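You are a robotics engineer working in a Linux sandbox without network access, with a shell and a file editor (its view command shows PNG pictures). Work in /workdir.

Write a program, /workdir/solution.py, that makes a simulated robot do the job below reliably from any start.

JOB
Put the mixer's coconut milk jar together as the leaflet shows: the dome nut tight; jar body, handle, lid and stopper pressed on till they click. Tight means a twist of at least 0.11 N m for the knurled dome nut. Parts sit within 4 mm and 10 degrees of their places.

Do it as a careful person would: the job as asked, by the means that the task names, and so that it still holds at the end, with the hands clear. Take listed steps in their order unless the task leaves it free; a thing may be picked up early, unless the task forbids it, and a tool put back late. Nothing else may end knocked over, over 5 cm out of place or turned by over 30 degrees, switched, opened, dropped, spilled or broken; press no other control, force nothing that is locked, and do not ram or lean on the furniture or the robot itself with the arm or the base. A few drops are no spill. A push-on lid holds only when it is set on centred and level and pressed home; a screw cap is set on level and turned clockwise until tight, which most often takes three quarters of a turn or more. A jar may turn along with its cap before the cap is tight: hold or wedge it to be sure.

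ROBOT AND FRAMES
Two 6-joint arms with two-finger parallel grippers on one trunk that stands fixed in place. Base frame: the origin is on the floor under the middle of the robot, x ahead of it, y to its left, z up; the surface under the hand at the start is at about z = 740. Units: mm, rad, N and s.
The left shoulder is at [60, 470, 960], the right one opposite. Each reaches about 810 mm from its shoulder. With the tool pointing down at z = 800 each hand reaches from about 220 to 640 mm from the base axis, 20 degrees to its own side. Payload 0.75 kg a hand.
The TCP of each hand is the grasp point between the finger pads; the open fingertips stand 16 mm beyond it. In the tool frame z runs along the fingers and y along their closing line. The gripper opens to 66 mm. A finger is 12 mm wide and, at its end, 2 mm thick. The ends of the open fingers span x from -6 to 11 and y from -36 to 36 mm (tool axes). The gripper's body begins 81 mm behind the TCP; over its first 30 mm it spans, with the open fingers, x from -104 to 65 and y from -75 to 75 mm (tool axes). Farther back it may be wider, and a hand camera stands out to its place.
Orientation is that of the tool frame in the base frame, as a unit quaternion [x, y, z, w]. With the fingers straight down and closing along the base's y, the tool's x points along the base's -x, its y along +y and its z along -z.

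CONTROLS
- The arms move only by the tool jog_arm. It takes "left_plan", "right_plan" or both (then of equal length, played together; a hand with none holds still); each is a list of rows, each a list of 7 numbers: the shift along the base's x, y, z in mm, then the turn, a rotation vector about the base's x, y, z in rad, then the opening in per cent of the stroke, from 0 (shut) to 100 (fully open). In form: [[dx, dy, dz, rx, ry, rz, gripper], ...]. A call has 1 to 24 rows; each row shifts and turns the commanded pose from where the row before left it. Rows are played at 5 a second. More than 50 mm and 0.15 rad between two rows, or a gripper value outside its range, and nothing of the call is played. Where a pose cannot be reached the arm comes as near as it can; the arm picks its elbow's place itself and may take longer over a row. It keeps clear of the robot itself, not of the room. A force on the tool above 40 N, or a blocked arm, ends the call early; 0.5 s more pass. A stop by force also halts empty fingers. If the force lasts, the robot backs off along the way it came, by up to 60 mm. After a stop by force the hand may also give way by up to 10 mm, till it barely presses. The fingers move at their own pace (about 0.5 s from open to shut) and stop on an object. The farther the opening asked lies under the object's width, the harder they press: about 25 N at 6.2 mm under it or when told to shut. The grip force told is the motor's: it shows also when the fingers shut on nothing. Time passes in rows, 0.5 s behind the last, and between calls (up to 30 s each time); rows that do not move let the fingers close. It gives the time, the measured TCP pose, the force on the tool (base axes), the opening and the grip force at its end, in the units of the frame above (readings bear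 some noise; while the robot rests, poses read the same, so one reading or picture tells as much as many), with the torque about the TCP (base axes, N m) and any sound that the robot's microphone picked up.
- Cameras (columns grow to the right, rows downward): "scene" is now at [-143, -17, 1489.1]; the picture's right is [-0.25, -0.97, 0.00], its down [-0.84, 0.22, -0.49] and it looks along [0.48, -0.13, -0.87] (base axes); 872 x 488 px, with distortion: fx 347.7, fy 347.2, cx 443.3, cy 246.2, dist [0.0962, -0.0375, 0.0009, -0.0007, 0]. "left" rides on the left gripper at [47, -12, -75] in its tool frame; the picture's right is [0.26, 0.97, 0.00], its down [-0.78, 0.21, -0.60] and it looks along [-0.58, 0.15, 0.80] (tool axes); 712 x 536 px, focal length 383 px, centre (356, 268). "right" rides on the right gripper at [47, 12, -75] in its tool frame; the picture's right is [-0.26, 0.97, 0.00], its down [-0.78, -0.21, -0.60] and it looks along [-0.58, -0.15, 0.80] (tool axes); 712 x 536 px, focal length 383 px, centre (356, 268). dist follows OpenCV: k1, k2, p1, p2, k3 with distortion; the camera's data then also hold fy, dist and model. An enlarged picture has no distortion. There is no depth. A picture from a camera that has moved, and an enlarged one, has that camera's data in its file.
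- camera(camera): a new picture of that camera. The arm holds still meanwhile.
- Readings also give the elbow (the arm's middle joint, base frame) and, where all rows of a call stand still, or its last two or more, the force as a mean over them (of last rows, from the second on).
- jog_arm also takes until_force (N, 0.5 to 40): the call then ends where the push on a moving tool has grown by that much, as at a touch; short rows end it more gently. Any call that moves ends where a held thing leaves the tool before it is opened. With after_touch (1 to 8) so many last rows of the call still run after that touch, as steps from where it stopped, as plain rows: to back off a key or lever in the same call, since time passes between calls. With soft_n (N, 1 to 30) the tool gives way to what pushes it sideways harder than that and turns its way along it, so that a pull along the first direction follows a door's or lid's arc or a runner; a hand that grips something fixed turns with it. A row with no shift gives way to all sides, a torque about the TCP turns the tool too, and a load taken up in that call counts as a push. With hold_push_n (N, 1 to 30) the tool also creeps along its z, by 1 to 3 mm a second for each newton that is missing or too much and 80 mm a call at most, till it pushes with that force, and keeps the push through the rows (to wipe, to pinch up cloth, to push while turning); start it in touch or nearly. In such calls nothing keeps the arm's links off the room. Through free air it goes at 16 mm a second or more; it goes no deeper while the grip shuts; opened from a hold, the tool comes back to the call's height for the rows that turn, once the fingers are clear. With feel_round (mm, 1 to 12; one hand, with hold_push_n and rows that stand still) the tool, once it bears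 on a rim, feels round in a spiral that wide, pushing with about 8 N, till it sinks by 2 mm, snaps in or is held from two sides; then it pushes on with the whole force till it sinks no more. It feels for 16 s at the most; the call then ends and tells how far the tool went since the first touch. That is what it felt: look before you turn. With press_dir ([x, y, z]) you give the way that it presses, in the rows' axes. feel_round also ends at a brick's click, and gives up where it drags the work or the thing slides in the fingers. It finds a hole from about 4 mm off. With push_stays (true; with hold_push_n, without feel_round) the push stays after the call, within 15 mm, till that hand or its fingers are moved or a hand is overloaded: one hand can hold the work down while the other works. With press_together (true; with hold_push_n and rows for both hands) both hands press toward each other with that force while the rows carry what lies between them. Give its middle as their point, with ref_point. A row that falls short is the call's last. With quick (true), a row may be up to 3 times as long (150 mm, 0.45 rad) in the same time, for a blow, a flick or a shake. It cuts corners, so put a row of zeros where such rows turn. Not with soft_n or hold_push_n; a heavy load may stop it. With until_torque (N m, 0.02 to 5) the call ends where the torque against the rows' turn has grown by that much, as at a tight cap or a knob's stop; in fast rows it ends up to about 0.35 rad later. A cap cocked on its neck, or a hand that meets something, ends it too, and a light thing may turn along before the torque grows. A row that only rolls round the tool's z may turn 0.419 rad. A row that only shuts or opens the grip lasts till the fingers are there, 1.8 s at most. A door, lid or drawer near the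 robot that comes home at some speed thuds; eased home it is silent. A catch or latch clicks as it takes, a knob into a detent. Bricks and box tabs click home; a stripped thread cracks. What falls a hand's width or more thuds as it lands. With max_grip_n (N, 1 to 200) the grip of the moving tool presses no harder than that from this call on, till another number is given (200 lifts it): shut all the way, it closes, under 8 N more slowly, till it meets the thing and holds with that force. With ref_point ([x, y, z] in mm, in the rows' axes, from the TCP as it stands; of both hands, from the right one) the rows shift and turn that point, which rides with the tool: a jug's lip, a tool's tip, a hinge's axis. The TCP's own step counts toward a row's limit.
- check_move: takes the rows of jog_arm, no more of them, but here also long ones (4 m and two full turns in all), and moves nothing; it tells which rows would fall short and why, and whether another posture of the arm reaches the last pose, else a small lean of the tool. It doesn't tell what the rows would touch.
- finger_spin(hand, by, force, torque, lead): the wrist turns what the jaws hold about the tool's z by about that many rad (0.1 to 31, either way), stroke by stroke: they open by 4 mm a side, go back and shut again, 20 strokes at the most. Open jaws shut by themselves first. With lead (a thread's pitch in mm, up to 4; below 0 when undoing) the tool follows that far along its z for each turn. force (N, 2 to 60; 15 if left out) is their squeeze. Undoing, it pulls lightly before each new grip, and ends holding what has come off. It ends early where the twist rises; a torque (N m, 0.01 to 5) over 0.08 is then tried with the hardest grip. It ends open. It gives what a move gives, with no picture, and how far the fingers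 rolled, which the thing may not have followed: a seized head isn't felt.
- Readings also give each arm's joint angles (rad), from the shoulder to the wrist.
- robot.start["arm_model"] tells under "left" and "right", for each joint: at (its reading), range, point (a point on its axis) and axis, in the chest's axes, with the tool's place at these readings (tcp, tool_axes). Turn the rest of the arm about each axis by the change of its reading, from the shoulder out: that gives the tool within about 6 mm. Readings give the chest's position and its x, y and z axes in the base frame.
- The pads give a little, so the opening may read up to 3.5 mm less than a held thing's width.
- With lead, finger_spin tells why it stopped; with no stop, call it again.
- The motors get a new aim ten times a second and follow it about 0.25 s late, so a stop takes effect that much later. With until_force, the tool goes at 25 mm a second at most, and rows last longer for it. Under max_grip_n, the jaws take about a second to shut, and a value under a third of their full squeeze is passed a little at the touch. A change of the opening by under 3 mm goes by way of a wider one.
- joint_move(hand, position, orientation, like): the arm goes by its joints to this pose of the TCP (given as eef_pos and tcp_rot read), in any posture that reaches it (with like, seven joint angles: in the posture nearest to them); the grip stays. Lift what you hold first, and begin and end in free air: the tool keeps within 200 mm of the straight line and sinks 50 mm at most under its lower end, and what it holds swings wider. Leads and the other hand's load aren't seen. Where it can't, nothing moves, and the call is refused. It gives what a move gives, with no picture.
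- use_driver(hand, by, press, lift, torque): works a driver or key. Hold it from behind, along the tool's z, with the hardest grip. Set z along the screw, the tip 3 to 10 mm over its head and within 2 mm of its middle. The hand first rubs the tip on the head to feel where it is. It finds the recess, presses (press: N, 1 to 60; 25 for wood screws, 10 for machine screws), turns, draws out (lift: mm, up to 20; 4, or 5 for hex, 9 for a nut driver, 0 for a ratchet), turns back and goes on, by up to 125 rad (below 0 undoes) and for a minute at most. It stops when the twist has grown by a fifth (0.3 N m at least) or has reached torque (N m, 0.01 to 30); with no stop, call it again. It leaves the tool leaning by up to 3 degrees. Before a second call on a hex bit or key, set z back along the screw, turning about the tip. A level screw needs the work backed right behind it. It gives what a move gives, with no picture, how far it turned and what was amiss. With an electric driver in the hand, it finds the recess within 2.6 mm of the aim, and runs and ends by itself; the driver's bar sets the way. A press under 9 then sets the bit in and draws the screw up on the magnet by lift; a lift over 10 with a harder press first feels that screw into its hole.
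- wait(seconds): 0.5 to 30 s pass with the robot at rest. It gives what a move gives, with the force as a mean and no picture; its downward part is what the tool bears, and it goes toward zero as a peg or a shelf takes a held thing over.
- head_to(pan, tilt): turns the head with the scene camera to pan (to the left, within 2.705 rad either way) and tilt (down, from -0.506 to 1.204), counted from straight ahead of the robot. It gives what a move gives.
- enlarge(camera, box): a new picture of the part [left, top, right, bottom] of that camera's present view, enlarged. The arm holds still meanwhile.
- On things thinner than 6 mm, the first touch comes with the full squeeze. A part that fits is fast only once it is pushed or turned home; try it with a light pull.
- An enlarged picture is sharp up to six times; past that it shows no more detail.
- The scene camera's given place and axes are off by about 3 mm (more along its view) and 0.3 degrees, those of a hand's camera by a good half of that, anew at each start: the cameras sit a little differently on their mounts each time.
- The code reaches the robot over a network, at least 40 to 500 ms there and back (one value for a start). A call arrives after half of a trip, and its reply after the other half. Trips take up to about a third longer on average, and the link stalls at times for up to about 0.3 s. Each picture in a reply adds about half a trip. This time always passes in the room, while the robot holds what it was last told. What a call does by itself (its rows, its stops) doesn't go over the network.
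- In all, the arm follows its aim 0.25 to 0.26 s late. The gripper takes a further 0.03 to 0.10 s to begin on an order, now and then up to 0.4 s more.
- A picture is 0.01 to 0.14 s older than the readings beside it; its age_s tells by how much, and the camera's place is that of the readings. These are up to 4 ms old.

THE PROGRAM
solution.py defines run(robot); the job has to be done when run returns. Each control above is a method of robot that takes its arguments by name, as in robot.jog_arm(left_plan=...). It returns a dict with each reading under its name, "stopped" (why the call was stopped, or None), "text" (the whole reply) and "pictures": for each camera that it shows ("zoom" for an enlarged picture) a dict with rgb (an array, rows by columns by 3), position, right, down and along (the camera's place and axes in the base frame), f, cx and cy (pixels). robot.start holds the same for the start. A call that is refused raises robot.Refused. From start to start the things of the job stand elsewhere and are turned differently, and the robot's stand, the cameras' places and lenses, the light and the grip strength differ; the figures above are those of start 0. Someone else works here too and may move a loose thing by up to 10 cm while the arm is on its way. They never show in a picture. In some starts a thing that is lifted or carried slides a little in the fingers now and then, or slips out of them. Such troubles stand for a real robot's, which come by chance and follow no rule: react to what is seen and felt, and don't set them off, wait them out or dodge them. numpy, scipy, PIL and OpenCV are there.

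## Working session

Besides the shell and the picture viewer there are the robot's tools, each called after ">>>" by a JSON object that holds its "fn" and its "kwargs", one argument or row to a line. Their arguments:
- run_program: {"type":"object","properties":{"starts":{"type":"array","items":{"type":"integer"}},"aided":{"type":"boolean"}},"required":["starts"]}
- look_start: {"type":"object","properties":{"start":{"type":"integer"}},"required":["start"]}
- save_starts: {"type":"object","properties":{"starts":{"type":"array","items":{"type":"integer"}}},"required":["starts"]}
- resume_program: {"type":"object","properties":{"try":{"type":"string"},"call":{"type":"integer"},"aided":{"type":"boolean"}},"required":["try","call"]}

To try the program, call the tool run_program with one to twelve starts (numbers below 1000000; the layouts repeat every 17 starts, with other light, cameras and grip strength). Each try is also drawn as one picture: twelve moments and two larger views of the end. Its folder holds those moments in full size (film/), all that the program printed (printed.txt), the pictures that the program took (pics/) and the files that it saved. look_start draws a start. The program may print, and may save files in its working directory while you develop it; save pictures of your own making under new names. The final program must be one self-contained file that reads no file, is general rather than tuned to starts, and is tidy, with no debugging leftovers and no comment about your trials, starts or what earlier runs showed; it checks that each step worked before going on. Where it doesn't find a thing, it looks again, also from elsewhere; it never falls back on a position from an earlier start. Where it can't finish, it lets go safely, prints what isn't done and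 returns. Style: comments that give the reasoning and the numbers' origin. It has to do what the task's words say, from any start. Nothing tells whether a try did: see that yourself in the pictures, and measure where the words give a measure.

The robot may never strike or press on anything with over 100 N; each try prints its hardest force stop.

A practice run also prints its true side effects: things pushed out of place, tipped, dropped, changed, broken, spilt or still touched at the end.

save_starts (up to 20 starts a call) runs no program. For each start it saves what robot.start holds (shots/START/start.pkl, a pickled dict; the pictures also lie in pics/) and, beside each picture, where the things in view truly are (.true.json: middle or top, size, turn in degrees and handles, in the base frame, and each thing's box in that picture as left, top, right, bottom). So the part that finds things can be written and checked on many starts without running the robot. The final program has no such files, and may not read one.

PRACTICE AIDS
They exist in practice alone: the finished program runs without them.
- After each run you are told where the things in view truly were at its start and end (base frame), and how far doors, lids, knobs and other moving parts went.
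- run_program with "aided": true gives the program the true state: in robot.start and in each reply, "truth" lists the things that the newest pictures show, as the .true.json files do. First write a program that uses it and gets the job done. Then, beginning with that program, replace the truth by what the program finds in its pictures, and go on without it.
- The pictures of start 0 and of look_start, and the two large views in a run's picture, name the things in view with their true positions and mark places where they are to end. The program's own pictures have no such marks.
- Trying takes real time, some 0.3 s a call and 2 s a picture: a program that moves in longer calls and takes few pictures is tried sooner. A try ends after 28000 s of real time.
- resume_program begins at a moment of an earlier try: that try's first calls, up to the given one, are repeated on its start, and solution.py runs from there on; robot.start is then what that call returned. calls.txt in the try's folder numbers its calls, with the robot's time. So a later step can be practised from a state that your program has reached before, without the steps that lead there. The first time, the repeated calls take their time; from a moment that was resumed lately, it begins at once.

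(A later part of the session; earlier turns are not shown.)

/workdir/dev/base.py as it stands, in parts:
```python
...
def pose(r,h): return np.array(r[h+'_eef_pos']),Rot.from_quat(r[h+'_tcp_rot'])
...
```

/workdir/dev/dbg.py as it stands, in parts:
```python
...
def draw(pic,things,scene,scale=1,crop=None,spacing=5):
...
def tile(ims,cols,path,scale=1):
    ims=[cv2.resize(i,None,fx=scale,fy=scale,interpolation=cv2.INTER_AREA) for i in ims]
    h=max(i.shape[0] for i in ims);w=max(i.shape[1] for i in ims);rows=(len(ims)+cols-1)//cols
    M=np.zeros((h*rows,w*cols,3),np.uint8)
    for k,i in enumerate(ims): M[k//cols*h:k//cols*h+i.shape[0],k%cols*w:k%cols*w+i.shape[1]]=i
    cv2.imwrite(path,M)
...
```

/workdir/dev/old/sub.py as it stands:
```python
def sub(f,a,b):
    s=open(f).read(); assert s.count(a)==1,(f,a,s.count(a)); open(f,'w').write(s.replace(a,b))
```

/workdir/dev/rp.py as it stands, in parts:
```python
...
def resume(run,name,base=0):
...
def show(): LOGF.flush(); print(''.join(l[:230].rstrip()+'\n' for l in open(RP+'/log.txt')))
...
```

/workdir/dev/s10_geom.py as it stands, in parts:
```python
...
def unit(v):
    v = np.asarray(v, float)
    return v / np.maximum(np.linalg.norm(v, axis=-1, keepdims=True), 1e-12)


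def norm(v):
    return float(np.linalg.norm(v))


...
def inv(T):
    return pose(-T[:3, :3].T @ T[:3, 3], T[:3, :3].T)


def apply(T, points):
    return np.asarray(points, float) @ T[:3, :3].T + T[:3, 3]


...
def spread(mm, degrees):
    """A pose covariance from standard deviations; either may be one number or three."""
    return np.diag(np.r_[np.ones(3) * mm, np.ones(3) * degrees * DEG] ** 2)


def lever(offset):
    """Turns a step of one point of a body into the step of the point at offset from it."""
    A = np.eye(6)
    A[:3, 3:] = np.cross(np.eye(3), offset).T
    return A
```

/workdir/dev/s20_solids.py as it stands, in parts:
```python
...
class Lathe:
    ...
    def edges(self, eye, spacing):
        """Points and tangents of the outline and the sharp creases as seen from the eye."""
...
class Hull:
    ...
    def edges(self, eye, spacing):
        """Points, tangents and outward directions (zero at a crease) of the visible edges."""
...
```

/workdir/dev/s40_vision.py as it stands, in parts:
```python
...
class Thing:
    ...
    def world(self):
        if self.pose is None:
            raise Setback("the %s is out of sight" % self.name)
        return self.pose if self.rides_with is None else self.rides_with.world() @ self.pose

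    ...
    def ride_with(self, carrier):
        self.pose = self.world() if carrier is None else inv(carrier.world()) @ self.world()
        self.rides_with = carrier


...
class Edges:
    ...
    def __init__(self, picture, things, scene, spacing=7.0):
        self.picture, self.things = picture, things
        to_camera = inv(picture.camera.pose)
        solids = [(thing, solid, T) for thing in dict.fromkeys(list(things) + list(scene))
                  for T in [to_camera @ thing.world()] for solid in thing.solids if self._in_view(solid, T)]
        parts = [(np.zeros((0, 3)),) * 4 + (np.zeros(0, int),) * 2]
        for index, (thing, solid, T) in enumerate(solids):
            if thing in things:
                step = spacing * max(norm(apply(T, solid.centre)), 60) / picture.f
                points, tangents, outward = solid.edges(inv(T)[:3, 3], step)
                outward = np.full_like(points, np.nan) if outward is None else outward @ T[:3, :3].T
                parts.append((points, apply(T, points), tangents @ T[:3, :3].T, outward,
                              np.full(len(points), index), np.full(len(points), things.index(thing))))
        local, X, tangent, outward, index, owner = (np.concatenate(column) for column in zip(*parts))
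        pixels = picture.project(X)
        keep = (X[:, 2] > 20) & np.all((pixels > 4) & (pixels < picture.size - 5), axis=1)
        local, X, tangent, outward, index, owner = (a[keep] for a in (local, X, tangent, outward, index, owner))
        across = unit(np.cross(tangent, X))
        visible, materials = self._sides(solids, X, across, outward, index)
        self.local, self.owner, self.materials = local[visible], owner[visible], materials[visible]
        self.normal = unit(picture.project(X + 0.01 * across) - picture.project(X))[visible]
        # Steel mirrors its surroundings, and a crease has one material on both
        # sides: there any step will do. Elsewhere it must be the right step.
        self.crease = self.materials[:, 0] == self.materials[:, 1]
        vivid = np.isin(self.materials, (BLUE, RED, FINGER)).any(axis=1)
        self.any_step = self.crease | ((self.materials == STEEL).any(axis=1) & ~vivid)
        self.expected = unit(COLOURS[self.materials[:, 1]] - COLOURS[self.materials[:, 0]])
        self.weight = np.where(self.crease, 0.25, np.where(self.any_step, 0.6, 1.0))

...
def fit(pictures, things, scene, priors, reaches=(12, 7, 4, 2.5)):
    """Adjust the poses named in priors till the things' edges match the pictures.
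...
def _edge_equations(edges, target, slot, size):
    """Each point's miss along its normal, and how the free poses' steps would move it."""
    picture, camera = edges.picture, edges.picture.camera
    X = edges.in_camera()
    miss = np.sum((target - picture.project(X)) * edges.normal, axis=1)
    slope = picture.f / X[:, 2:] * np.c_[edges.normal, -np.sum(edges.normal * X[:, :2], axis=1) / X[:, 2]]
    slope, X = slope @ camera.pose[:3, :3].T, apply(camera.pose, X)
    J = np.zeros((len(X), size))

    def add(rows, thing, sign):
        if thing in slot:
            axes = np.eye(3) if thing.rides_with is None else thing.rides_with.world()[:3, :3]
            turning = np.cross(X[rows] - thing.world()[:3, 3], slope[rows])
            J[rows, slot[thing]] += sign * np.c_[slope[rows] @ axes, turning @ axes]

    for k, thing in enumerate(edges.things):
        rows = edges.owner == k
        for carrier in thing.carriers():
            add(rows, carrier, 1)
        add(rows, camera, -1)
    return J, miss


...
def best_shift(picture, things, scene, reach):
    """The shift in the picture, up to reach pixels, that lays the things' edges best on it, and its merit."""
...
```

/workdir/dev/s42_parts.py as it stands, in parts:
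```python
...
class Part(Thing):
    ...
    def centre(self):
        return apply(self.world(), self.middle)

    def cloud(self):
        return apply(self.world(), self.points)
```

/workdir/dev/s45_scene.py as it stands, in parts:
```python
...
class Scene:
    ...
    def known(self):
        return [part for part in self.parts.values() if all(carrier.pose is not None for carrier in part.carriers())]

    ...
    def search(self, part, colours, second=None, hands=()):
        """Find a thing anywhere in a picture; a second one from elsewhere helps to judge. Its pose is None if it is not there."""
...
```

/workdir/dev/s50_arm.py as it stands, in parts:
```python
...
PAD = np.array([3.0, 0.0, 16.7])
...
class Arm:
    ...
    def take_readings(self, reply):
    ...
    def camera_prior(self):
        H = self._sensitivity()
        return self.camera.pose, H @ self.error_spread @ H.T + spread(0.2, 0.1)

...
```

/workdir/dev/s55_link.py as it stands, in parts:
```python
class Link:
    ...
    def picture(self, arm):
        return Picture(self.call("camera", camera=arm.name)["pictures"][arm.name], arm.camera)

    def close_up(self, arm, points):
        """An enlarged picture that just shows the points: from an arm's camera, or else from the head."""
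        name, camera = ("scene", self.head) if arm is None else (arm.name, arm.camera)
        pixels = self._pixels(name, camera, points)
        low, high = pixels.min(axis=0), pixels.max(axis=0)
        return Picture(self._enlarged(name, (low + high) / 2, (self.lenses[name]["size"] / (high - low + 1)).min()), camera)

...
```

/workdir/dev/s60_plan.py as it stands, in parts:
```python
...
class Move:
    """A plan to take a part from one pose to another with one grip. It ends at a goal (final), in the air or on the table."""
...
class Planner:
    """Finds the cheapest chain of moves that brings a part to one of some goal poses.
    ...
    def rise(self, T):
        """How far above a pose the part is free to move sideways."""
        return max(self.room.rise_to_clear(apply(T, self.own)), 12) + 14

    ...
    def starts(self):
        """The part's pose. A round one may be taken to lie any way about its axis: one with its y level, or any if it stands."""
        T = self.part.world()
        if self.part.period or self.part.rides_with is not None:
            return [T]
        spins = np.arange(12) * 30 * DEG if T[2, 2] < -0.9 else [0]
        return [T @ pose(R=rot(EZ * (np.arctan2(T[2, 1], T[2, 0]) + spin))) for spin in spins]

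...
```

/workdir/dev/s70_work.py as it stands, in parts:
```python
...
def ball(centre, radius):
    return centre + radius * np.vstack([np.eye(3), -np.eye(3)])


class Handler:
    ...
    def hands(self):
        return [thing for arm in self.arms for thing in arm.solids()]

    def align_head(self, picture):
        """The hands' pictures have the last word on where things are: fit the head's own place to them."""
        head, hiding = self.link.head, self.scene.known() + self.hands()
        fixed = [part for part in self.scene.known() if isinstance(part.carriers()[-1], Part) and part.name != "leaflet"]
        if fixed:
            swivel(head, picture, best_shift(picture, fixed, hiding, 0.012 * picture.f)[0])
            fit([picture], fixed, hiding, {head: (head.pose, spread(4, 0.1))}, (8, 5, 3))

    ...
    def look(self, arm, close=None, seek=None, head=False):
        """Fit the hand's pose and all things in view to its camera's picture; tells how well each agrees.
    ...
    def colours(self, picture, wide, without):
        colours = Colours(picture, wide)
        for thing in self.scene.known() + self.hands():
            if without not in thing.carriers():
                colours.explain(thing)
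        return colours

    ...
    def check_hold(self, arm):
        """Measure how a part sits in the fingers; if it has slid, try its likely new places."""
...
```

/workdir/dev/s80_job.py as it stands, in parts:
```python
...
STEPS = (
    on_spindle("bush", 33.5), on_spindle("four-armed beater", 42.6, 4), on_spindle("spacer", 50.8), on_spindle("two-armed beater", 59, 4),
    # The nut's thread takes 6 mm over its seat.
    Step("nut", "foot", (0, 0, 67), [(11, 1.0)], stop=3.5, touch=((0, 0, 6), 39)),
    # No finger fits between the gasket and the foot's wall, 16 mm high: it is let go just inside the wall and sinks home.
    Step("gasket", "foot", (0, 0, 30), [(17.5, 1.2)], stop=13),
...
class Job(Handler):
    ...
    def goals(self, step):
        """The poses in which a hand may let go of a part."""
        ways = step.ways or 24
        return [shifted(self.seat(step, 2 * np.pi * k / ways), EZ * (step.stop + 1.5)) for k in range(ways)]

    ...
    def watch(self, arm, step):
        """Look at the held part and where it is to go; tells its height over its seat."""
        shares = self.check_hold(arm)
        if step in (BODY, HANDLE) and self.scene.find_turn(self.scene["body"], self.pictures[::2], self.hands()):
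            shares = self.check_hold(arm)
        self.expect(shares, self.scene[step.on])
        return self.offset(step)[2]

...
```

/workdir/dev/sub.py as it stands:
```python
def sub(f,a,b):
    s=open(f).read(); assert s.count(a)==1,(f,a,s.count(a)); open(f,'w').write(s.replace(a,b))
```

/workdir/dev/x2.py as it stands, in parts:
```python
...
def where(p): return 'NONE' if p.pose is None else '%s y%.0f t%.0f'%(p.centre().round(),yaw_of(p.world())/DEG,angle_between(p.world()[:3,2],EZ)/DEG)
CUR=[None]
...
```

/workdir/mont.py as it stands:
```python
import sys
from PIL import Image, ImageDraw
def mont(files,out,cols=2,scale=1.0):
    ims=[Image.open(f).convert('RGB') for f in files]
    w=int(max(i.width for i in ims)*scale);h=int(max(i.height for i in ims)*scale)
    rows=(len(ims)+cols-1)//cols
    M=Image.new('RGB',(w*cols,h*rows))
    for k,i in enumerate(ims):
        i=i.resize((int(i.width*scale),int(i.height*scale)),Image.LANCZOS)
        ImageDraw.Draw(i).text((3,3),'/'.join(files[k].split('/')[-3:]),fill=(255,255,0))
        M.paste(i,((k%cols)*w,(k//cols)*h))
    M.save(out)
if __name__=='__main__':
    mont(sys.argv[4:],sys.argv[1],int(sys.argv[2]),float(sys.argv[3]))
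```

```bash
cd /workdir/dev; cat > /tmp/e.py <<'E'
from sub import sub
sub('s40_vision.py',"""        self.local, self.owner, self.materials = local[visible], owner[visible], materials[visible]
""","""        self.local, self.owner, self.materials = local[visible], owner[visible], materials[visible]
        self.round = np.array([isinstance(solid, Lathe) and not solid.at.any() for _, solid, _ in solids], bool)[index[visible]]
""")
sub('s40_vision.py',"""        rows = edges.owner == k
        for carrier""","""        rows, T = edges.owner == k, thing.world()
        # A round solid's edges tell nothing about its turn.
        around = unit(np.cross(T[:3, 2], X[rows] - T[:3, 3])) * edges.round[rows, None]
        slope[rows] -= around * np.sum(around * slope[rows], axis=1, keepdims=True)
        for carrier""")
E
PYTHONPATH=. python3 /tmp/e.py; sed -n '155,227p' ../runs/048_start46/log.txt | cut -c1-210
```

```text
===== sleeve #376 t552
[cp slee call 376]
  L88 #379 l 5.2mm 3.0d | sleeve 0.55/148 2.6mm 8.0d  
 INSPECT L89 #382 4s sleeve [605. 257. 797.] y-6 t15 -> [605. 256. 795.] y-6 t16 ['0.51 t16', '0.20 t177', '0.14 t4', '0.09 t94']  TRUE sleeve [608, 250, 797] y176.0 t15
 PLAN sleeve 5.2s cost 9.4 (l 414 4>20 [320. -90.])
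  L90 #385 l 3.6mm 0.5d | sleeve 0.90/521 0.9mm 9.3d  
  L91 #387 l 0.8mm 0.1d | sleeve 0.80/201 0.9mm 3.3d  
  L92 #391 l 1.8mm 0.9d | sleeve 0.74/210 1.9mm 6.6d  
SETBACK #391 the left arm cannot reach that far @ ['fit_part', 'put_on', 'fetch', 'take', 'aim', 'line', 'joints_for']
RECOVER #391
SURVEY L93 #401 foot [320. -91. 779.] y129 t0; sleeve [606. 257. 795.] y162 t15; body [550.  83. 805.] y5 t1; handle [302. 169. 765.] y13 t86; lid [457. 341. 760.] y-17 t8; stoppe [606. -66. 756.] y0 t0; small 
===== sleeve #401 t595
  L94 #403 l 1.5mm 0.5d | sleeve 0.59/149 2.5mm 0.3d  
 INSPECT L95 #406 5s sleeve [606. 254. 794.] y162 t15 -> [606. 255. 793.] y163 t16 ['0.51 t16', '0.15 t5', '0.14 t9', '0.15 t178']  TRUE sleeve [608, 250, 797] y176.0 t15
 PLAN sleeve 6.4s cost 9.5 (l 73 14>20 [320. -91.])
  L96 #410 l 0.7mm 0.3d | sleeve 0.83/518 3.3mm 2.6d  
  L97 #412 l 2.6mm 0.6d | sleeve 0.86/157 3.2mm 2.7d  
  L98 #416 l 0.4mm 0.1d | sleeve 0.65/187 0.9mm 2.0d  
  L99 #424 l 2.3mm 0.3d | sleeve 0.61/498 4.1mm 3.2d  
 TOOK w2.5 q [0.33 0.91 0.77 0.27 1.4  2.77] inhand [ 1.1 -3.9 -2.6  3.   0.5  0.5] [608. 256. 820.] y-174 t13  TRUE sleeve [610, 251, 822] y176.0 t13
 INSERT q [1.09 0.75 0.94 0.32 1.21 2.47]
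[cp in_slee call 425]
  L100 #428 l 0.8mm 0.2d | foot 0.56/280 0.6mm 0.0d | sleeve 0.38/502 1.3mm 1.0d off [-3.1  2.6 44.7] rot [ 0.6 -0.2 -0. ]  TRUE r foot [326, -92, 779] y128.0 t0 | sleeve [316, -97, 863] y119.0 t1
  L101 #432 l 0.4mm 0.1d | foot 0.56/274 0.8mm 0.0d | sleeve 0.38/499 1.0mm 0.7d off [-0.9  1.6 38.7] rot [-0.   0.4  0. ]  TRUE r foot [326, -92, 779] y128.0 t0 | sleeve [320, -98, 858] y119.0 t1
  L102 #436 l 0.4mm 0.1d | foot 0.57/273 1.0mm 0.0d | sleeve 0.39/506 0.2mm 0.2d off [-0.4  0.5 37.5] rot [-0.4  0.3 -0. ]  TRUE r foot [326, -92, 779] y128.0 t0 | sleeve [322, -99, 857] y119.0 t1
  L103 #440 l 0.6mm 0.1d | foot 0.60/265 1.6mm 0.0d | sleeve 0.40/487 1.0mm 0.7d off [-1.   1.3 34.5] rot [-0.1 -0.5  0. ]  TRUE r foot [326, -92, 779] y128.0 t0 | sleeve [322, -100, 854] y119.0 t1
  L104 #444 l 0.2mm 0.1d | foot 0.60/259 0.6mm 0.1d | sleeve 0.39/479 1.3mm 0.9d off [-2.5  3.6 38.2] rot [ 1.4  0.2 -0. ]  TRUE r foot [326, -92, 779] y128.0 t0 | sleeve [322, -99, 857] y119.0 t0
  L105 #448 l 0.2mm 0.1d | foot 0.63/294 0.5mm 0.0d | sleeve 0.43/520 1.2mm 0.9d off [-0.8  0.2 39. ] rot [-0.7 -0.  -0. ]  TRUE r foot [326, -92, 779] y128.0 t0 | sleeve [324, -101, 859] y119.0 t1
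  L106 #452 l 0.5mm 0.0d | foot 0.63/267 1.3mm 0.1d | sleeve 0.40/495 1.5mm 1.1d off [ 0.4 -1.3 34.9] rot [-0.   0.1  0. ]  TRUE r foot [326, -92, 779] y128.0 t0 | sleeve [327, -105, 854] y119.0 t1
  L107 #456 l 0.1mm 0.0d | foot 0.61/262 0.5mm 0.0d | sleeve 0.43/485 0.1mm 0.2d off [ 0.   0.9 36.2] rot [ 0.5  0.2 -0. ]  TRUE r foot [326, -92, 779] y128.0 t0 | sleeve [327, -103, 857] y119.0 t1
  L108 #463 l 0.4mm 0.0d | foot 0.63/278 1.1mm 0.0d | sleeve 0.40/507 0.3mm 0.2d off [ 0.2 -0.9 36.5] rot [-0.2  0.5  0. ]  TRUE r foot [326, -92, 779] y128.0 t0 | sleeve [329, -104, 856] y119.0 t2
  L109 #467 l 0.2mm 0.0d | foot 0.66/263 0.7mm 0.0d | sleeve 0.39/499 0.5mm 0.4d off [ 1.3 -0.7 36.5] rot [-0.1  0.2  0. ]  TRUE r foot [326, -92, 779] y128.0 t0 | sleeve [331, -104, 856] y119.0 t2
  L110 #471 l 0.2mm 0.0d | foot 0.67/256 0.7mm 0.1d | sleeve 0.41/490 1.8mm 1.0d off [ 1.3 -0.8 34.4] rot [0.1 0.1 0. ]  TRUE r foot [326, -92, 779] y128.0 t0 | sleeve [331, -104, 854] y120.0 t2
  L111 #475 l 0.2mm 0.0d | foot 0.65/272 0.6mm 0.0d | sleeve 0.41/505 0.7mm 0.5d off [-2.2  1.4 39.7] rot [ 0.  -0.6  0. ]  TRUE r foot [326, -93, 779] y128.0 t0 | sleeve [327, -102, 860] y119.0 t2
  L112 #479 l 0.2mm 0.1d | foot 0.66/294 0.5mm 0.1d | sleeve 0.45/517 1.3mm 0.9d off [-3.2  0.2 34.5] rot [-1.3 -0.4 -0. ]  TRUE r foot [326, -93, 779] y128.0 t0 | sleeve [326, -102, 855] y119.0 t2
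  L113 #483 l 0.3mm 0.0d | foot 0.64/264 0.5mm 0.1d | sleeve 0.42/487 0.2mm 0.2d off [-1.7  2.7 34.7] rot [0.2 0.3 0. ]  TRUE r foot [326, -93, 779] y128.0 t0 | sleeve [330, -100, 855] y120.0 t0
  L114 #488 l 0.4mm 0.1d | foot 0.66/269 1.0mm 0.1d | sleeve 0.41/492 0.1mm 0.3d off [-0.7  1.3 35.2] rot [0.1 0.1 0. ]  TRUE r foot [326, -93, 779] y128.0 t0 | sleeve [331, -101, 855] y120.0 t1
  L115 #493 l 0.1mm 0.0d | foot 0.65/252 0.4mm 0.1d | sleeve 0.42/478 1.1mm 0.8d off [-1.4  4.  34.8] rot [ 1.1  0.5 -0. ]  TRUE r foot [326, -93, 779] y128.0 t0 | sleeve [331, -99, 855] y120.0 t0
  L116 #497 l 0.2mm 0.1d | foot 0.67/255 0.8mm 0.0d | sleeve 0.39/489 1.1mm 0.7d off [-0.7  2.  34.7] rot [0.1 0.6 0. ]  TRUE r foot [326, -93, 779] y128.0 t0 | sleeve [333, -101, 855] y120.0 t2
  L117 #501 l 0.0mm 0.0d | foot 0.68/261 0.2mm 0.1d | sleeve 0.38/493 1.4mm 0.9d off [-0.5  1.2 37. ] rot [0.8 0.9 0. ]  TRUE r foot [326, -93, 779] y128.0 t0 | sleeve [333, -103, 857] y120.0 t2
  L118 #506 l 0.1mm 0.0d | foot 0.66/266 0.2mm 0.1d | sleeve 0.38/508 0.6mm 0.5d off [-0.6 -3.2 37.4] rot [ 0.5  0.  -0. ]  TRUE r foot [326, -93, 779] y128.0 t0 | sleeve [332, -106, 858] y120.0 t3
  L119 #510 l 0.2mm 0.0d | foot 0.66/252 0.4mm 0.0d | sleeve 0.38/504 0.2mm 0.2d off [ 0.3 -6.8 35.5] rot [-0.9 -0.1 -0. ]  TRUE r foot [326, -93, 779] y128.0 t0 | sleeve [334, -108, 856] y121.0 t4
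  L120 #514 l 0.3mm 0.1d | foot 0.68/271 0.9mm 0.0d | sleeve 0.35/501 0.2mm 0.1d off [-0.1  0.1 39.7] rot [0.  0.1 0. ]  TRUE r foot [326, -93, 779] y128.0 t0 | sleeve [333, -103, 860] y121.0 t3
  L121 #518 l 0.1mm 0.0d | foot 0.70/257 0.2mm 0.0d | sleeve 0.39/489 1.0mm 0.6d off [ 5.4  3.1 40.7] rot [-0.3 -0.5  0. ]  TRUE r foot [326, -93, 779] y128.0 t0 | sleeve [338, -99, 861] y121.0 t3
  L122 #523 l 0.1mm 0.0d | foot 0.71/258 0.3mm 0.0d | sleeve 0.41/493 1.1mm 0.8d off [ 4.8  1.9 41.8] rot [-1.  -0.6 -0. ]  TRUE r foot [326, -93, 779] y128.0 t0 | sleeve [337, -99, 862] y121.0 t3
  L123 #527 l 0.2mm 0.0d | foot 0.72/258 0.5mm 0.0d | sleeve 0.36/490 0.6mm 0.5d off [ 4.3  0.4 35. ] rot [-1.3 -0.4 -0. ]  TRUE r foot [326, -93, 779] y128.0 t0 | sleeve [337, -101, 855] y121.0 t3
  L124 #531 l 0.2mm 0.0d | foot 0.65/267 0.8mm 0.0d | sleeve 0.41/498 1.0mm 0.7d off [-1.9  1.3 38.5] rot [ 0.6 -0.1 -0. ]  TRUE r foot [326, -93, 779] y128.0 t0 | sleeve [331, -102, 858] y120.0 t1
  L125 #536 l 0.2mm 0.0d | foot 0.66/267 0.3mm 0.0d | sleeve 0.42/510 0.3mm 0.3d off [-4.  -4.5 37.2] rot [ 0.4 -0.2 -0. ]  TRUE r foot [326, -93, 779] y128.0 t0 | sleeve [329, -107, 857] y120.0 t2
  L126 #540 l 0.3mm 0.0d | foot 0.67/260 0.8mm 0.1d | sleeve 0.37/506 1.1mm 0.8d off [-4.2 -5.3 35.1] rot [-0.2  0.1 -0. ]  TRUE r foot [326, -93, 779] y128.0 t0 | sleeve [331, -107, 855] y120.0 t3
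  L127 #544 l 0.3mm 0.1d | foot 0.72/258 0.9mm 0.1d | sleeve 0.39/491 1.6mm 1.1d off [ 4.5  0.6 41.5] rot [-0.7 -1.1  0. ]  TRUE r foot [326, -93, 779] y128.0 t0 | sleeve [337, -100, 862] y120.0 t3
  L128 #549 l 0.4mm 0.1d | foot 0.69/265 1.0mm 0.0d | sleeve 0.39/499 0.2mm 0.3d off [ 6.3 -3.3 40.4] rot [ 0.1 -0.1  0. ]  TRUE r foot [326, -93, 779] y128.0 t0 | sleeve [338, -106, 860] y121.0 t2
  L129 #553 l 0.1mm 0.0d | foot 0.66/263 0.1mm 0.0d | sleeve 0.36/506 0.3mm 0.2d off [ 3.8 -4.8 41.4] rot [-0.3  0.4  0. ]  TRUE r foot [326, -93, 779] y128.0 t0 | sleeve [336, -107, 861] y120.0 t2
  L130 #557 l 0.3mm 0.1d | foot 0.65/273 1.0mm 0.0d | sleeve 0.41/504 0.7mm 0.6d off [ 8.7 -6.6 34.7] rot [-1.1 -0.5 -0. ]  TRUE r foot [326, -93, 779] y128.0 t0 | sleeve [339, -108, 855] y121.0 t2
  L131 #561 l 0.4mm 0.1d | foot 0.66/265 1.4mm 0.0d | sleeve 0.42/502 2.0mm 1.4d off [-1.6  1.1 40.9] rot [ 1.1  0.3 -0. ]  TRUE r foot [327, -93, 779] y128.0 t0 | sleeve [331, -103, 861] y120.0 t1
  L132 #565 l 0.1mm 0.0d | foot 0.61/272 0.1mm 0.1d | sleeve 0.41/504 0.8mm 0.7d off [-4.5  2.9 42.9] rot [-0.6 -0.2 -0. ]  TRUE r foot [327, -93, 779] y128.0 t0 | sleeve [327, -100, 863] y120.0 t2
  L133 #569 l 0.1mm 0.0d | foot 0.71/294 0.4mm 0.0d | sleeve 0.43/516 0.7mm 0.6d off [-2.2  1.7 34.5] rot [-1.2 -0.5 -0. ]  TRUE r foot [327, -93, 779] y128.0 t0 | sleeve [328, -100, 855] y121.0 t2
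SETBACK #569 the sleeve catches on its way down @ ['fit_part', 'put_on', 'insert']
RECOVER #569
SURVEY L134 #577 foot [324. -94. 779.] y128 t0; body [554.  78. 803.] y5 t0; handle [307. 167. 765.] y13 t86; lid [460. 336. 761.] y-11 t8; stoppe [608. -70. 756.] y0 t0; small  [ 448. -409.  753.] y-92 t0; lar
===== sleeve #577 t893
 PLAN sleeve 8.0s cost 8.2 (l 73 2>20 [324. -94.])
 INSERT q [1.08 0.77 0.89 0.35 1.23 2.42]
[cp in_slee call 578]
  L135 #581 l 4.1mm 1.3d | foot 0.58/292 1.6mm 0.1d | sleeve 0.32/503 0.9mm 0.3d off [ -7.5 -15.2  55.4] rot [-2.3 -0.  -0. ]  TRUE r foot [327, -93, 779] y128.0 t0 | sleeve [317, -108, 862] y115.0 t4
  L136 #585 l 0.9mm 0.2d | foot 0.74/291 0.6mm 0.0d | sleeve 0.53/514 4.1mm 2.6d off [ 0.3 -1.  32. ] rot [-1.9  0.9 -0. ]  TRUE r foot [327, -93, 779] y128.0 t0 | sleeve [327, -94, 851] y115.0 t1
  L137 #589 l 0.5mm 0.1d | foot 0.79/298 0.5mm 0.1d | sleeve 0.54/489 0.8mm 0.5d off [ 1.7  0.4 24.2] rot [ 0.2 -0.3  0. ]  TRUE r foot [327, -93, 779] y128.0 t0 | sleeve [327, -94, 844] y115.0 t2
  L138 #593 l 0.6mm 0.1d | foot 0.83/265 0.5mm 0.1d | sleeve 0.50/461 0.3mm 1.0d off [-2.7  2.1  8. ] rot [ 0.6  0.4 -0. ]  TRUE r foot [327, -93, 779] y128.0 t0 | sleeve [324, -92, 827] y115.0 t2
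  L139 #598 l 0.5mm 0.1d | foot 0.77/276 1.1mm 0.1d | sleeve 0.48/456 0.8mm 1.3d off [ 1.1 -2.1  8.9] rot [-0.1 -0.4  0. ]  TRUE r foot [327, -93, 779] y128.0 t0 | sleeve [326, -95, 829] y115.0 t2
  L140 #603 l 0.1mm 0.1d | foot 0.85/273 0.2mm 0.1d | sleeve 0.50/450 0.3mm 1.1d off [0.3 0.8 8.8] rot [ 0.4 -0.1 -0. ]  TRUE r foot [327, -93, 779] y128.0 t0 | sleeve [326, -93, 829] y115.0 t1
  L141 #607 l 0.3mm 0.1d | foot 0.91/251 0.3mm 0.0d | sleeve 0.52/403 0.1mm 1.5d off [ 0.5  0.8 -0.8] rot [ 0.4 -0.3 -0. ]  TRUE r foot [327, -93, 779] y128.0 t0 | sleeve [326, -93, 820] y115.0 t1
  L142 #614 l 0.7mm 0.5d | foot 0.95/346 0.6mm 0.2d | sleeve 0.68/585 1.4mm 2.9d off [ 0.3 -0.3 -1.3] rot [-0.1  0.5  0. ]  TRUE r foot [327, -93, 779] y128.0 t0 | sleeve [327, -93, 819] y115.0 t0
 MISFIT 1.4
 DONE  TRUE r foot [327, -93, 779] y128.0 t0 | sleeve [327, -93, 819] y115.0 t0
```

```bash
cd /workdir/dev; cat > /tmp/t1.py <<'E'
exec(open('/workdir/dev/rp.py').read())
H=resume('048_start46','in_slee'); CUR[0]=STEPS[6]
arm=H.arms[1]
p=arm.camera_prior(); print(np.sqrt(np.diag(p[1]))*[1,1,1,57,57,57]); print(arm.error*57)
sl=H.scene['sleeve']
print(sl.centre(), H.foot.centre())
wide=H.link.picture(arm); near=H.link.close_up(arm,sl.cloud()); far=H.link.close_up(None,sl.cloud())
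allt=H.scene.known()+H.hands()
H.align_head(far)
ims=[draw(p,H.scene.known()+arm.fingers,allt) for p in (wide,near,far)]
s=far.f/norm(sl.centre()-far.camera.pose[:3,3]); print('px/mm',s)
for T in ([sl],[sl]+arm.fingers,arm.fingers):
    print(best_shift(far,T,allt,1.0*s*3),best_shift(far,T,allt,18*s))
tile(ims,2,'/tmp/m.png')
E
rm -f /tmp/m.png; OMP_NUM_THREADS=1 python3 /tmp/t1.py
```

```text
[2.53 2.4  2.38 0.66 0.67 0.69]
[ 0.9  -0.68  1.36 -3.09 -1.09  0.95 -1.48  0.83 -0.42  0.01  0.    0.  ]
[ 318.8  -100.61  874.5 ] [324.11 -94.11 779.01]
px/mm 2.8897927719695335
(array([10.,  6.]), 0.12564842559798958) (array([19.82, 28.49]), 0.22666358700375727)
(array([8.67, 8.  ]), 0.12758899386079367) (array([18.58, 30.96]), 0.2434290312864833)
(array([6.  , 6.67]), 0.15700652236782817) (array([19.82, 32.2 ]), 0.33704228456678176)
```

View /tmp/m.png

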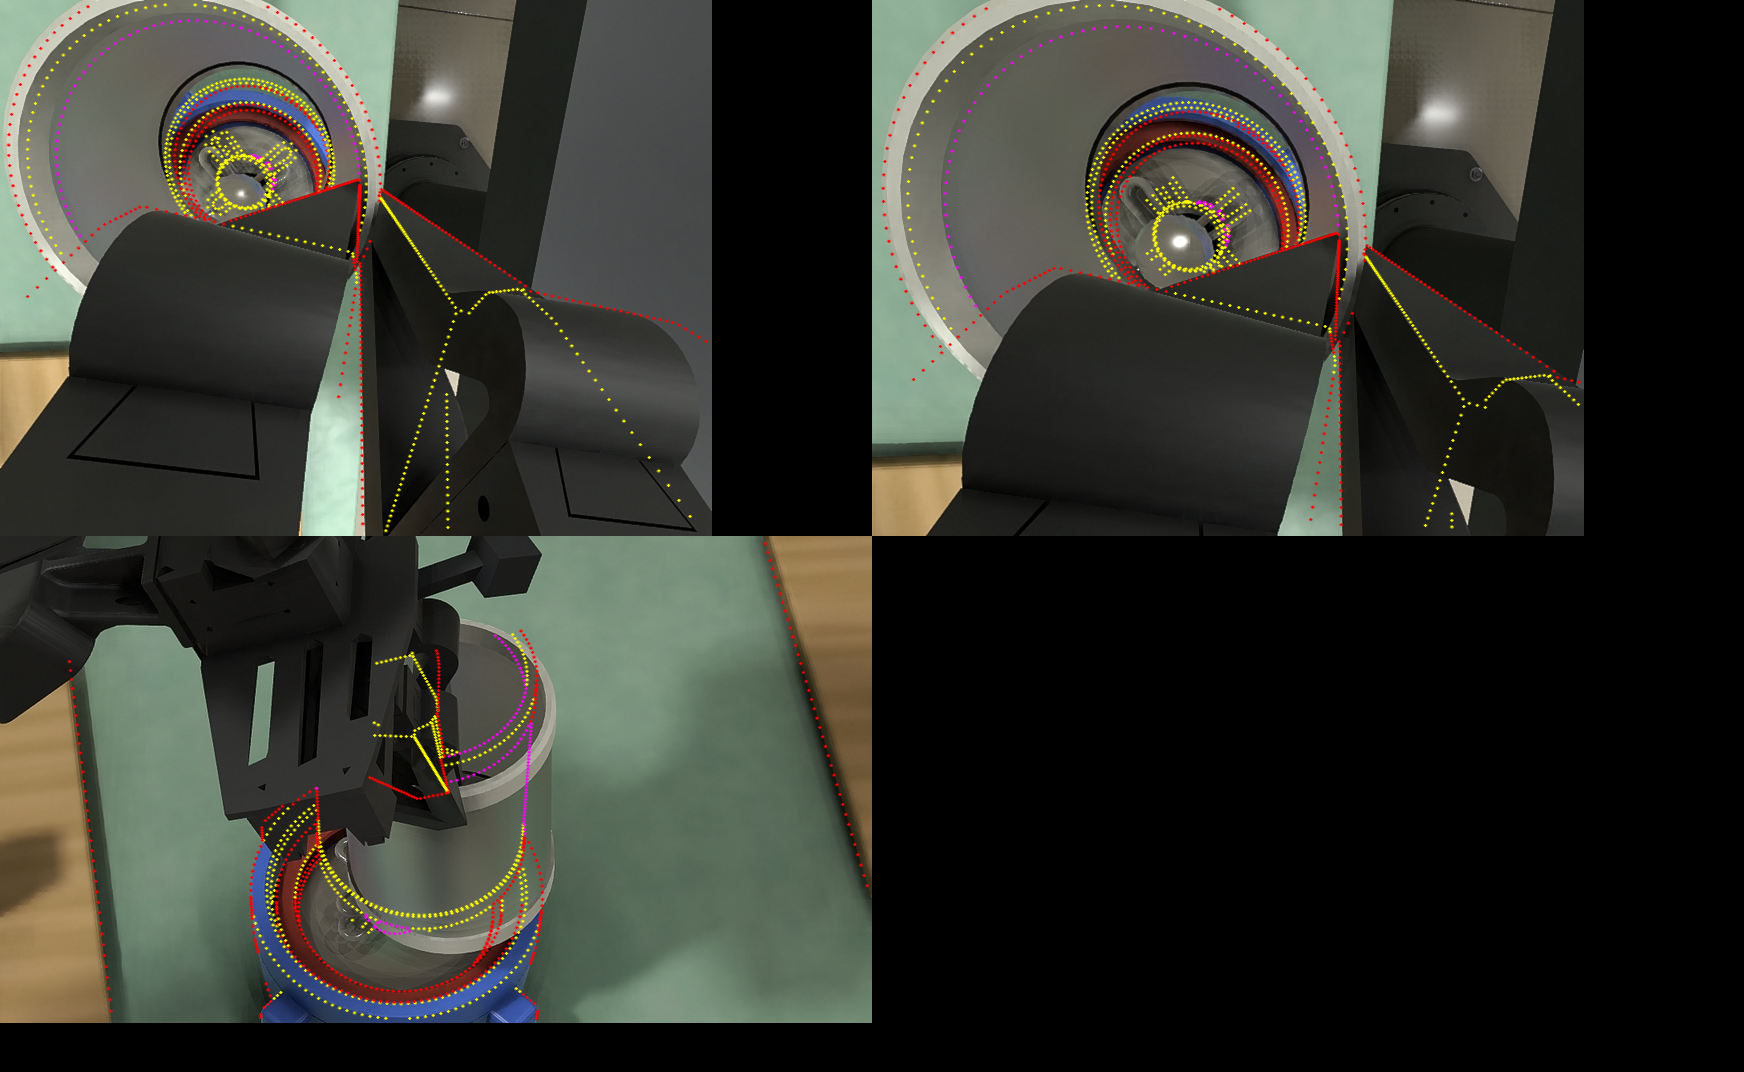

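```bash
cd /workdir/dev; cat > /tmp/t2.py <<'E'
exec(open('/workdir/dev/rp.py').read())
H=resume('048_start46','slee'); CUR[0]=STEPS[6]
R=RB.r
import pickle
# keep the recorded plan: the same grip
idx=[414,73]
orig=Planner.plan
def plan(P,goals,*a,**k):
    i=idx.pop(0); T=P.starts()[0]
    best=min(goals,key=lambda g:0)
    return [Move(H.arms[1],P.part,i,T,goals[0],P.rise(T),P.rise(goals[0]),True,False)],0
R.i=401
for a in H.arms: a.take_readings(R.L[400][2] if 'left_eef_pos' in R.L[400][2] else [R.L[j][2] for j in range(401) if 'left_eef_pos' in R.L[j][2]][-1])
for j in range(400,432): print(j,R.L[j][0],R.L[j][1].get('camera',''),end='; ')
E
OMP_NUM_THREADS=1 python3 /tmp/t2.py
```

```text
400 enlarge scene; 401 enlarge scene; 402 jog_arm ; 403 camera left; 404 camera left; 405 enlarge left; 406 enlarge scene; 407 jog_arm ; 408 jog_arm ; 409 camera left; 410 enlarge left; 411 jog_arm ; 412 camera left; 413 jog_arm ; 414 jog_arm ; 415 jog_arm ; 416 camera left; 417 jog_arm ; 418 jog_arm ; 419 jog_arm ; 420 jog_arm ; 421 jog_arm ; 422 camera left; 423 enlarge left; 424 enlarge scene; 425 jog_arm ; 426 camera left; 427 enlarge left; 428 enlarge scene; 429 jog_arm ; 430 camera left; 431 enlarge left; 
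```

```bash
cd /workdir/dev; cat > /tmp/t2.py <<'E'
exec(open('/workdir/dev/rp.py').read())
H=resume('048_start46','slee'); CUR[0]=st=STEPS[6]
R=RB.r; arm=H.arms[1]; part=H.scene['sleeve']
def feed(a,b):
    for j in range(a,b):
        if 'left_eef_pos' in R.L[j][2]:
            for x in H.arms: x.take_readings(R.L[j][2])
    R.i=b-1
feed(377,403); H.look(arm)
place=part.centre(); around=ball(place,1.2*part.radius+18)
wide,near,far=H.link.picture(arm),H.link.close_up(arm,around),H.link.close_up(None,around)
H.align_head(far); H.scene.search(part,H.colours(near,wide,part),far,H.hands())
H.look(arm,close=part,seek=part); H.look(arm); H.look(arm)
feed(417,421)
feed(420,421)
print(R.L[419][2]['left_grip_width'],R.L[420][2]['left_grip_width'],R.L[421][2]['left_grip_width'])
part.ride_with(arm.camera)
from_pad = lever(part.pose[:3, 3] - apply(inv(arm.mount), PAD))
T=part.world(); arm.hold=Move(arm,part,73,T,T,0,0,True,False); part.spread=from_pad @ spread(1.5, 2.5) @ from_pad.T
H.check_hold(arm)
for k in range(int(sys.argv[1]) if len(sys.argv)>1 else 4):
    try: H.watch(arm,st)
    except Ended as e: print('ended',e); 
show()
E
OMP_NUM_THREADS=1 python3 /tmp/t2.py; ls /tmp/rp
```

```text
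log.txt
look001.jpg
look002.jpgTraceback (most recent call last):
  File "/tmp/t2.py", line 13, in <module>
    H.look(arm,close=part,seek=part); H.look(arm); H.look(arm)
    ~~~~~~^^^^^^^^^^^^^^^^^^^^^^^^^^
  File "<string>", line 2330, in <lambda>
  File "<string>", line 2338, in _
  File "<string>", line 1690, in look
  File "<string>", line 721, in centre
  File "<string>", line 390, in world
Setback: the sleeve is out of sight
```

```bash
cd /workdir/dev; cat /tmp/rp/log.txt | cut -c1-200; rm -f /tmp/m.png; python3 ../mont.py /tmp/m.png 1 1 /tmp/rp/look001.jpg /tmp/rp/look002.jpg
```

```text
  L1 #403 l 8.5mm 1.9d | sleeve 0.31/155 0.8mm 9.2d  
 INSPECT L2 #406 4s sleeve [604. 259. 799.] y-6 t14 -> NONE ['0.26 t15', '0.18 t12', '0.14 t6', '0.12 t178']  TRUE sleeve [608, 250, 797] y176.0 t15
```

View /tmp/m.png

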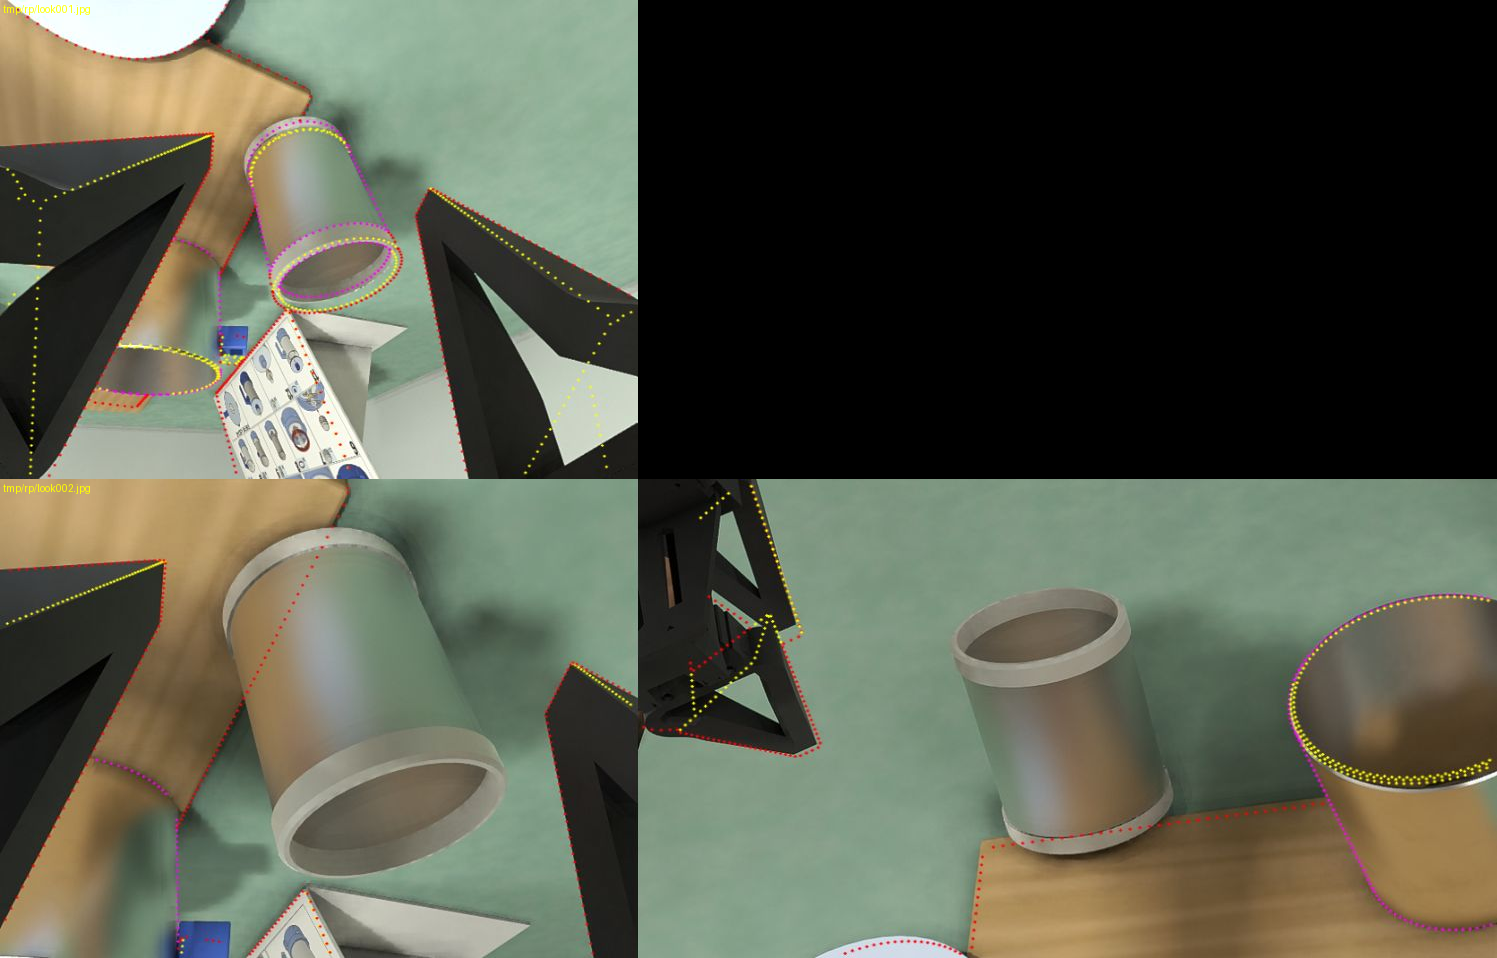

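```bash
cd /workdir/dev; cat > /tmp/t3.py <<'E'
src=open('/tmp/t2.py').read().split("H.align_head(far); H.scene")[0]
exec(src)
H.align_head(far)
print(near.f, far.f, norm(part.centre()-arm.camera.pose[:3,3]))
T0=part.pose; oth=[t for t in H.scene.known()+H.hands() if t is not part]
for reaches in ((20,14,9,6,4,3),(20,14,9,6,4,3)*2,(40,28,20,14,9,6,4,3),(60,40,28,20,14,9,6,4,3)):
    part.pose=T0
    sh,_=fit([near,far],[part],oth,{part:(T0,spread(5,7))},reaches); print(reaches,sh[part],where(part))
tile([draw(p,[part],oth+[part]) for p in (near,far)],2,'/tmp/m.png')
for reaches in ((20,14,9,6,4,3),(40,28,20,14,9,6,4,3)):
  for p in (near,far):
    part.pose=T0
    sh,_=fit([p],[part],oth,{part:(T0,spread(5,7))},reaches); print(reaches,sh[part],where(part))
E
rm -f /tmp/m.png; OMP_NUM_THREADS=1 python3 /tmp/t3.py
```

```text
718.7 2203.1 221.33857868794897
(20, 14, 9, 6, 4, 3) (np.float64(0.2665407771405612), np.float64(484.75)) [604. 259. 799.] y-6 t15
(20, 14, 9, 6, 4, 3, 20, 14, 9, 6, 4, 3) (np.float64(0.2613104488146814), np.float64(485.5)) [603. 260. 799.] y-6 t15
(40, 28, 20, 14, 9, 6, 4, 3) (np.float64(0.4002082297640244), np.float64(466.24999999999943)) [603. 256. 792.] y-6 t18
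(60, 40, 28, 20, 14, 9, 6, 4, 3) (np.float64(0.40021487688137064), np.float64(465.7499999999994)) [603. 256. 791.] y-6 t18
(20, 14, 9, 6, 4, 3) (np.float64(0.26788337514869587), np.float64(294.0000000000005)) [604. 259. 798.] y-6 t15
(20, 14, 9, 6, 4, 3) (np.float64(0.5868977686931152), np.float64(189.34999999999937)) [605. 258. 797.] y-6 t14
(40, 28, 20, 14, 9, 6, 4, 3) (np.float64(0.5814802027475738), np.float64(279.1499999999999)) [603. 256. 791.] y-6 t17
(40, 28, 20, 14, 9, 6, 4, 3) (np.float64(0.5871230236298535), np.float64(189.34999999999937)) [605. 258. 797.] y-6 t14
```

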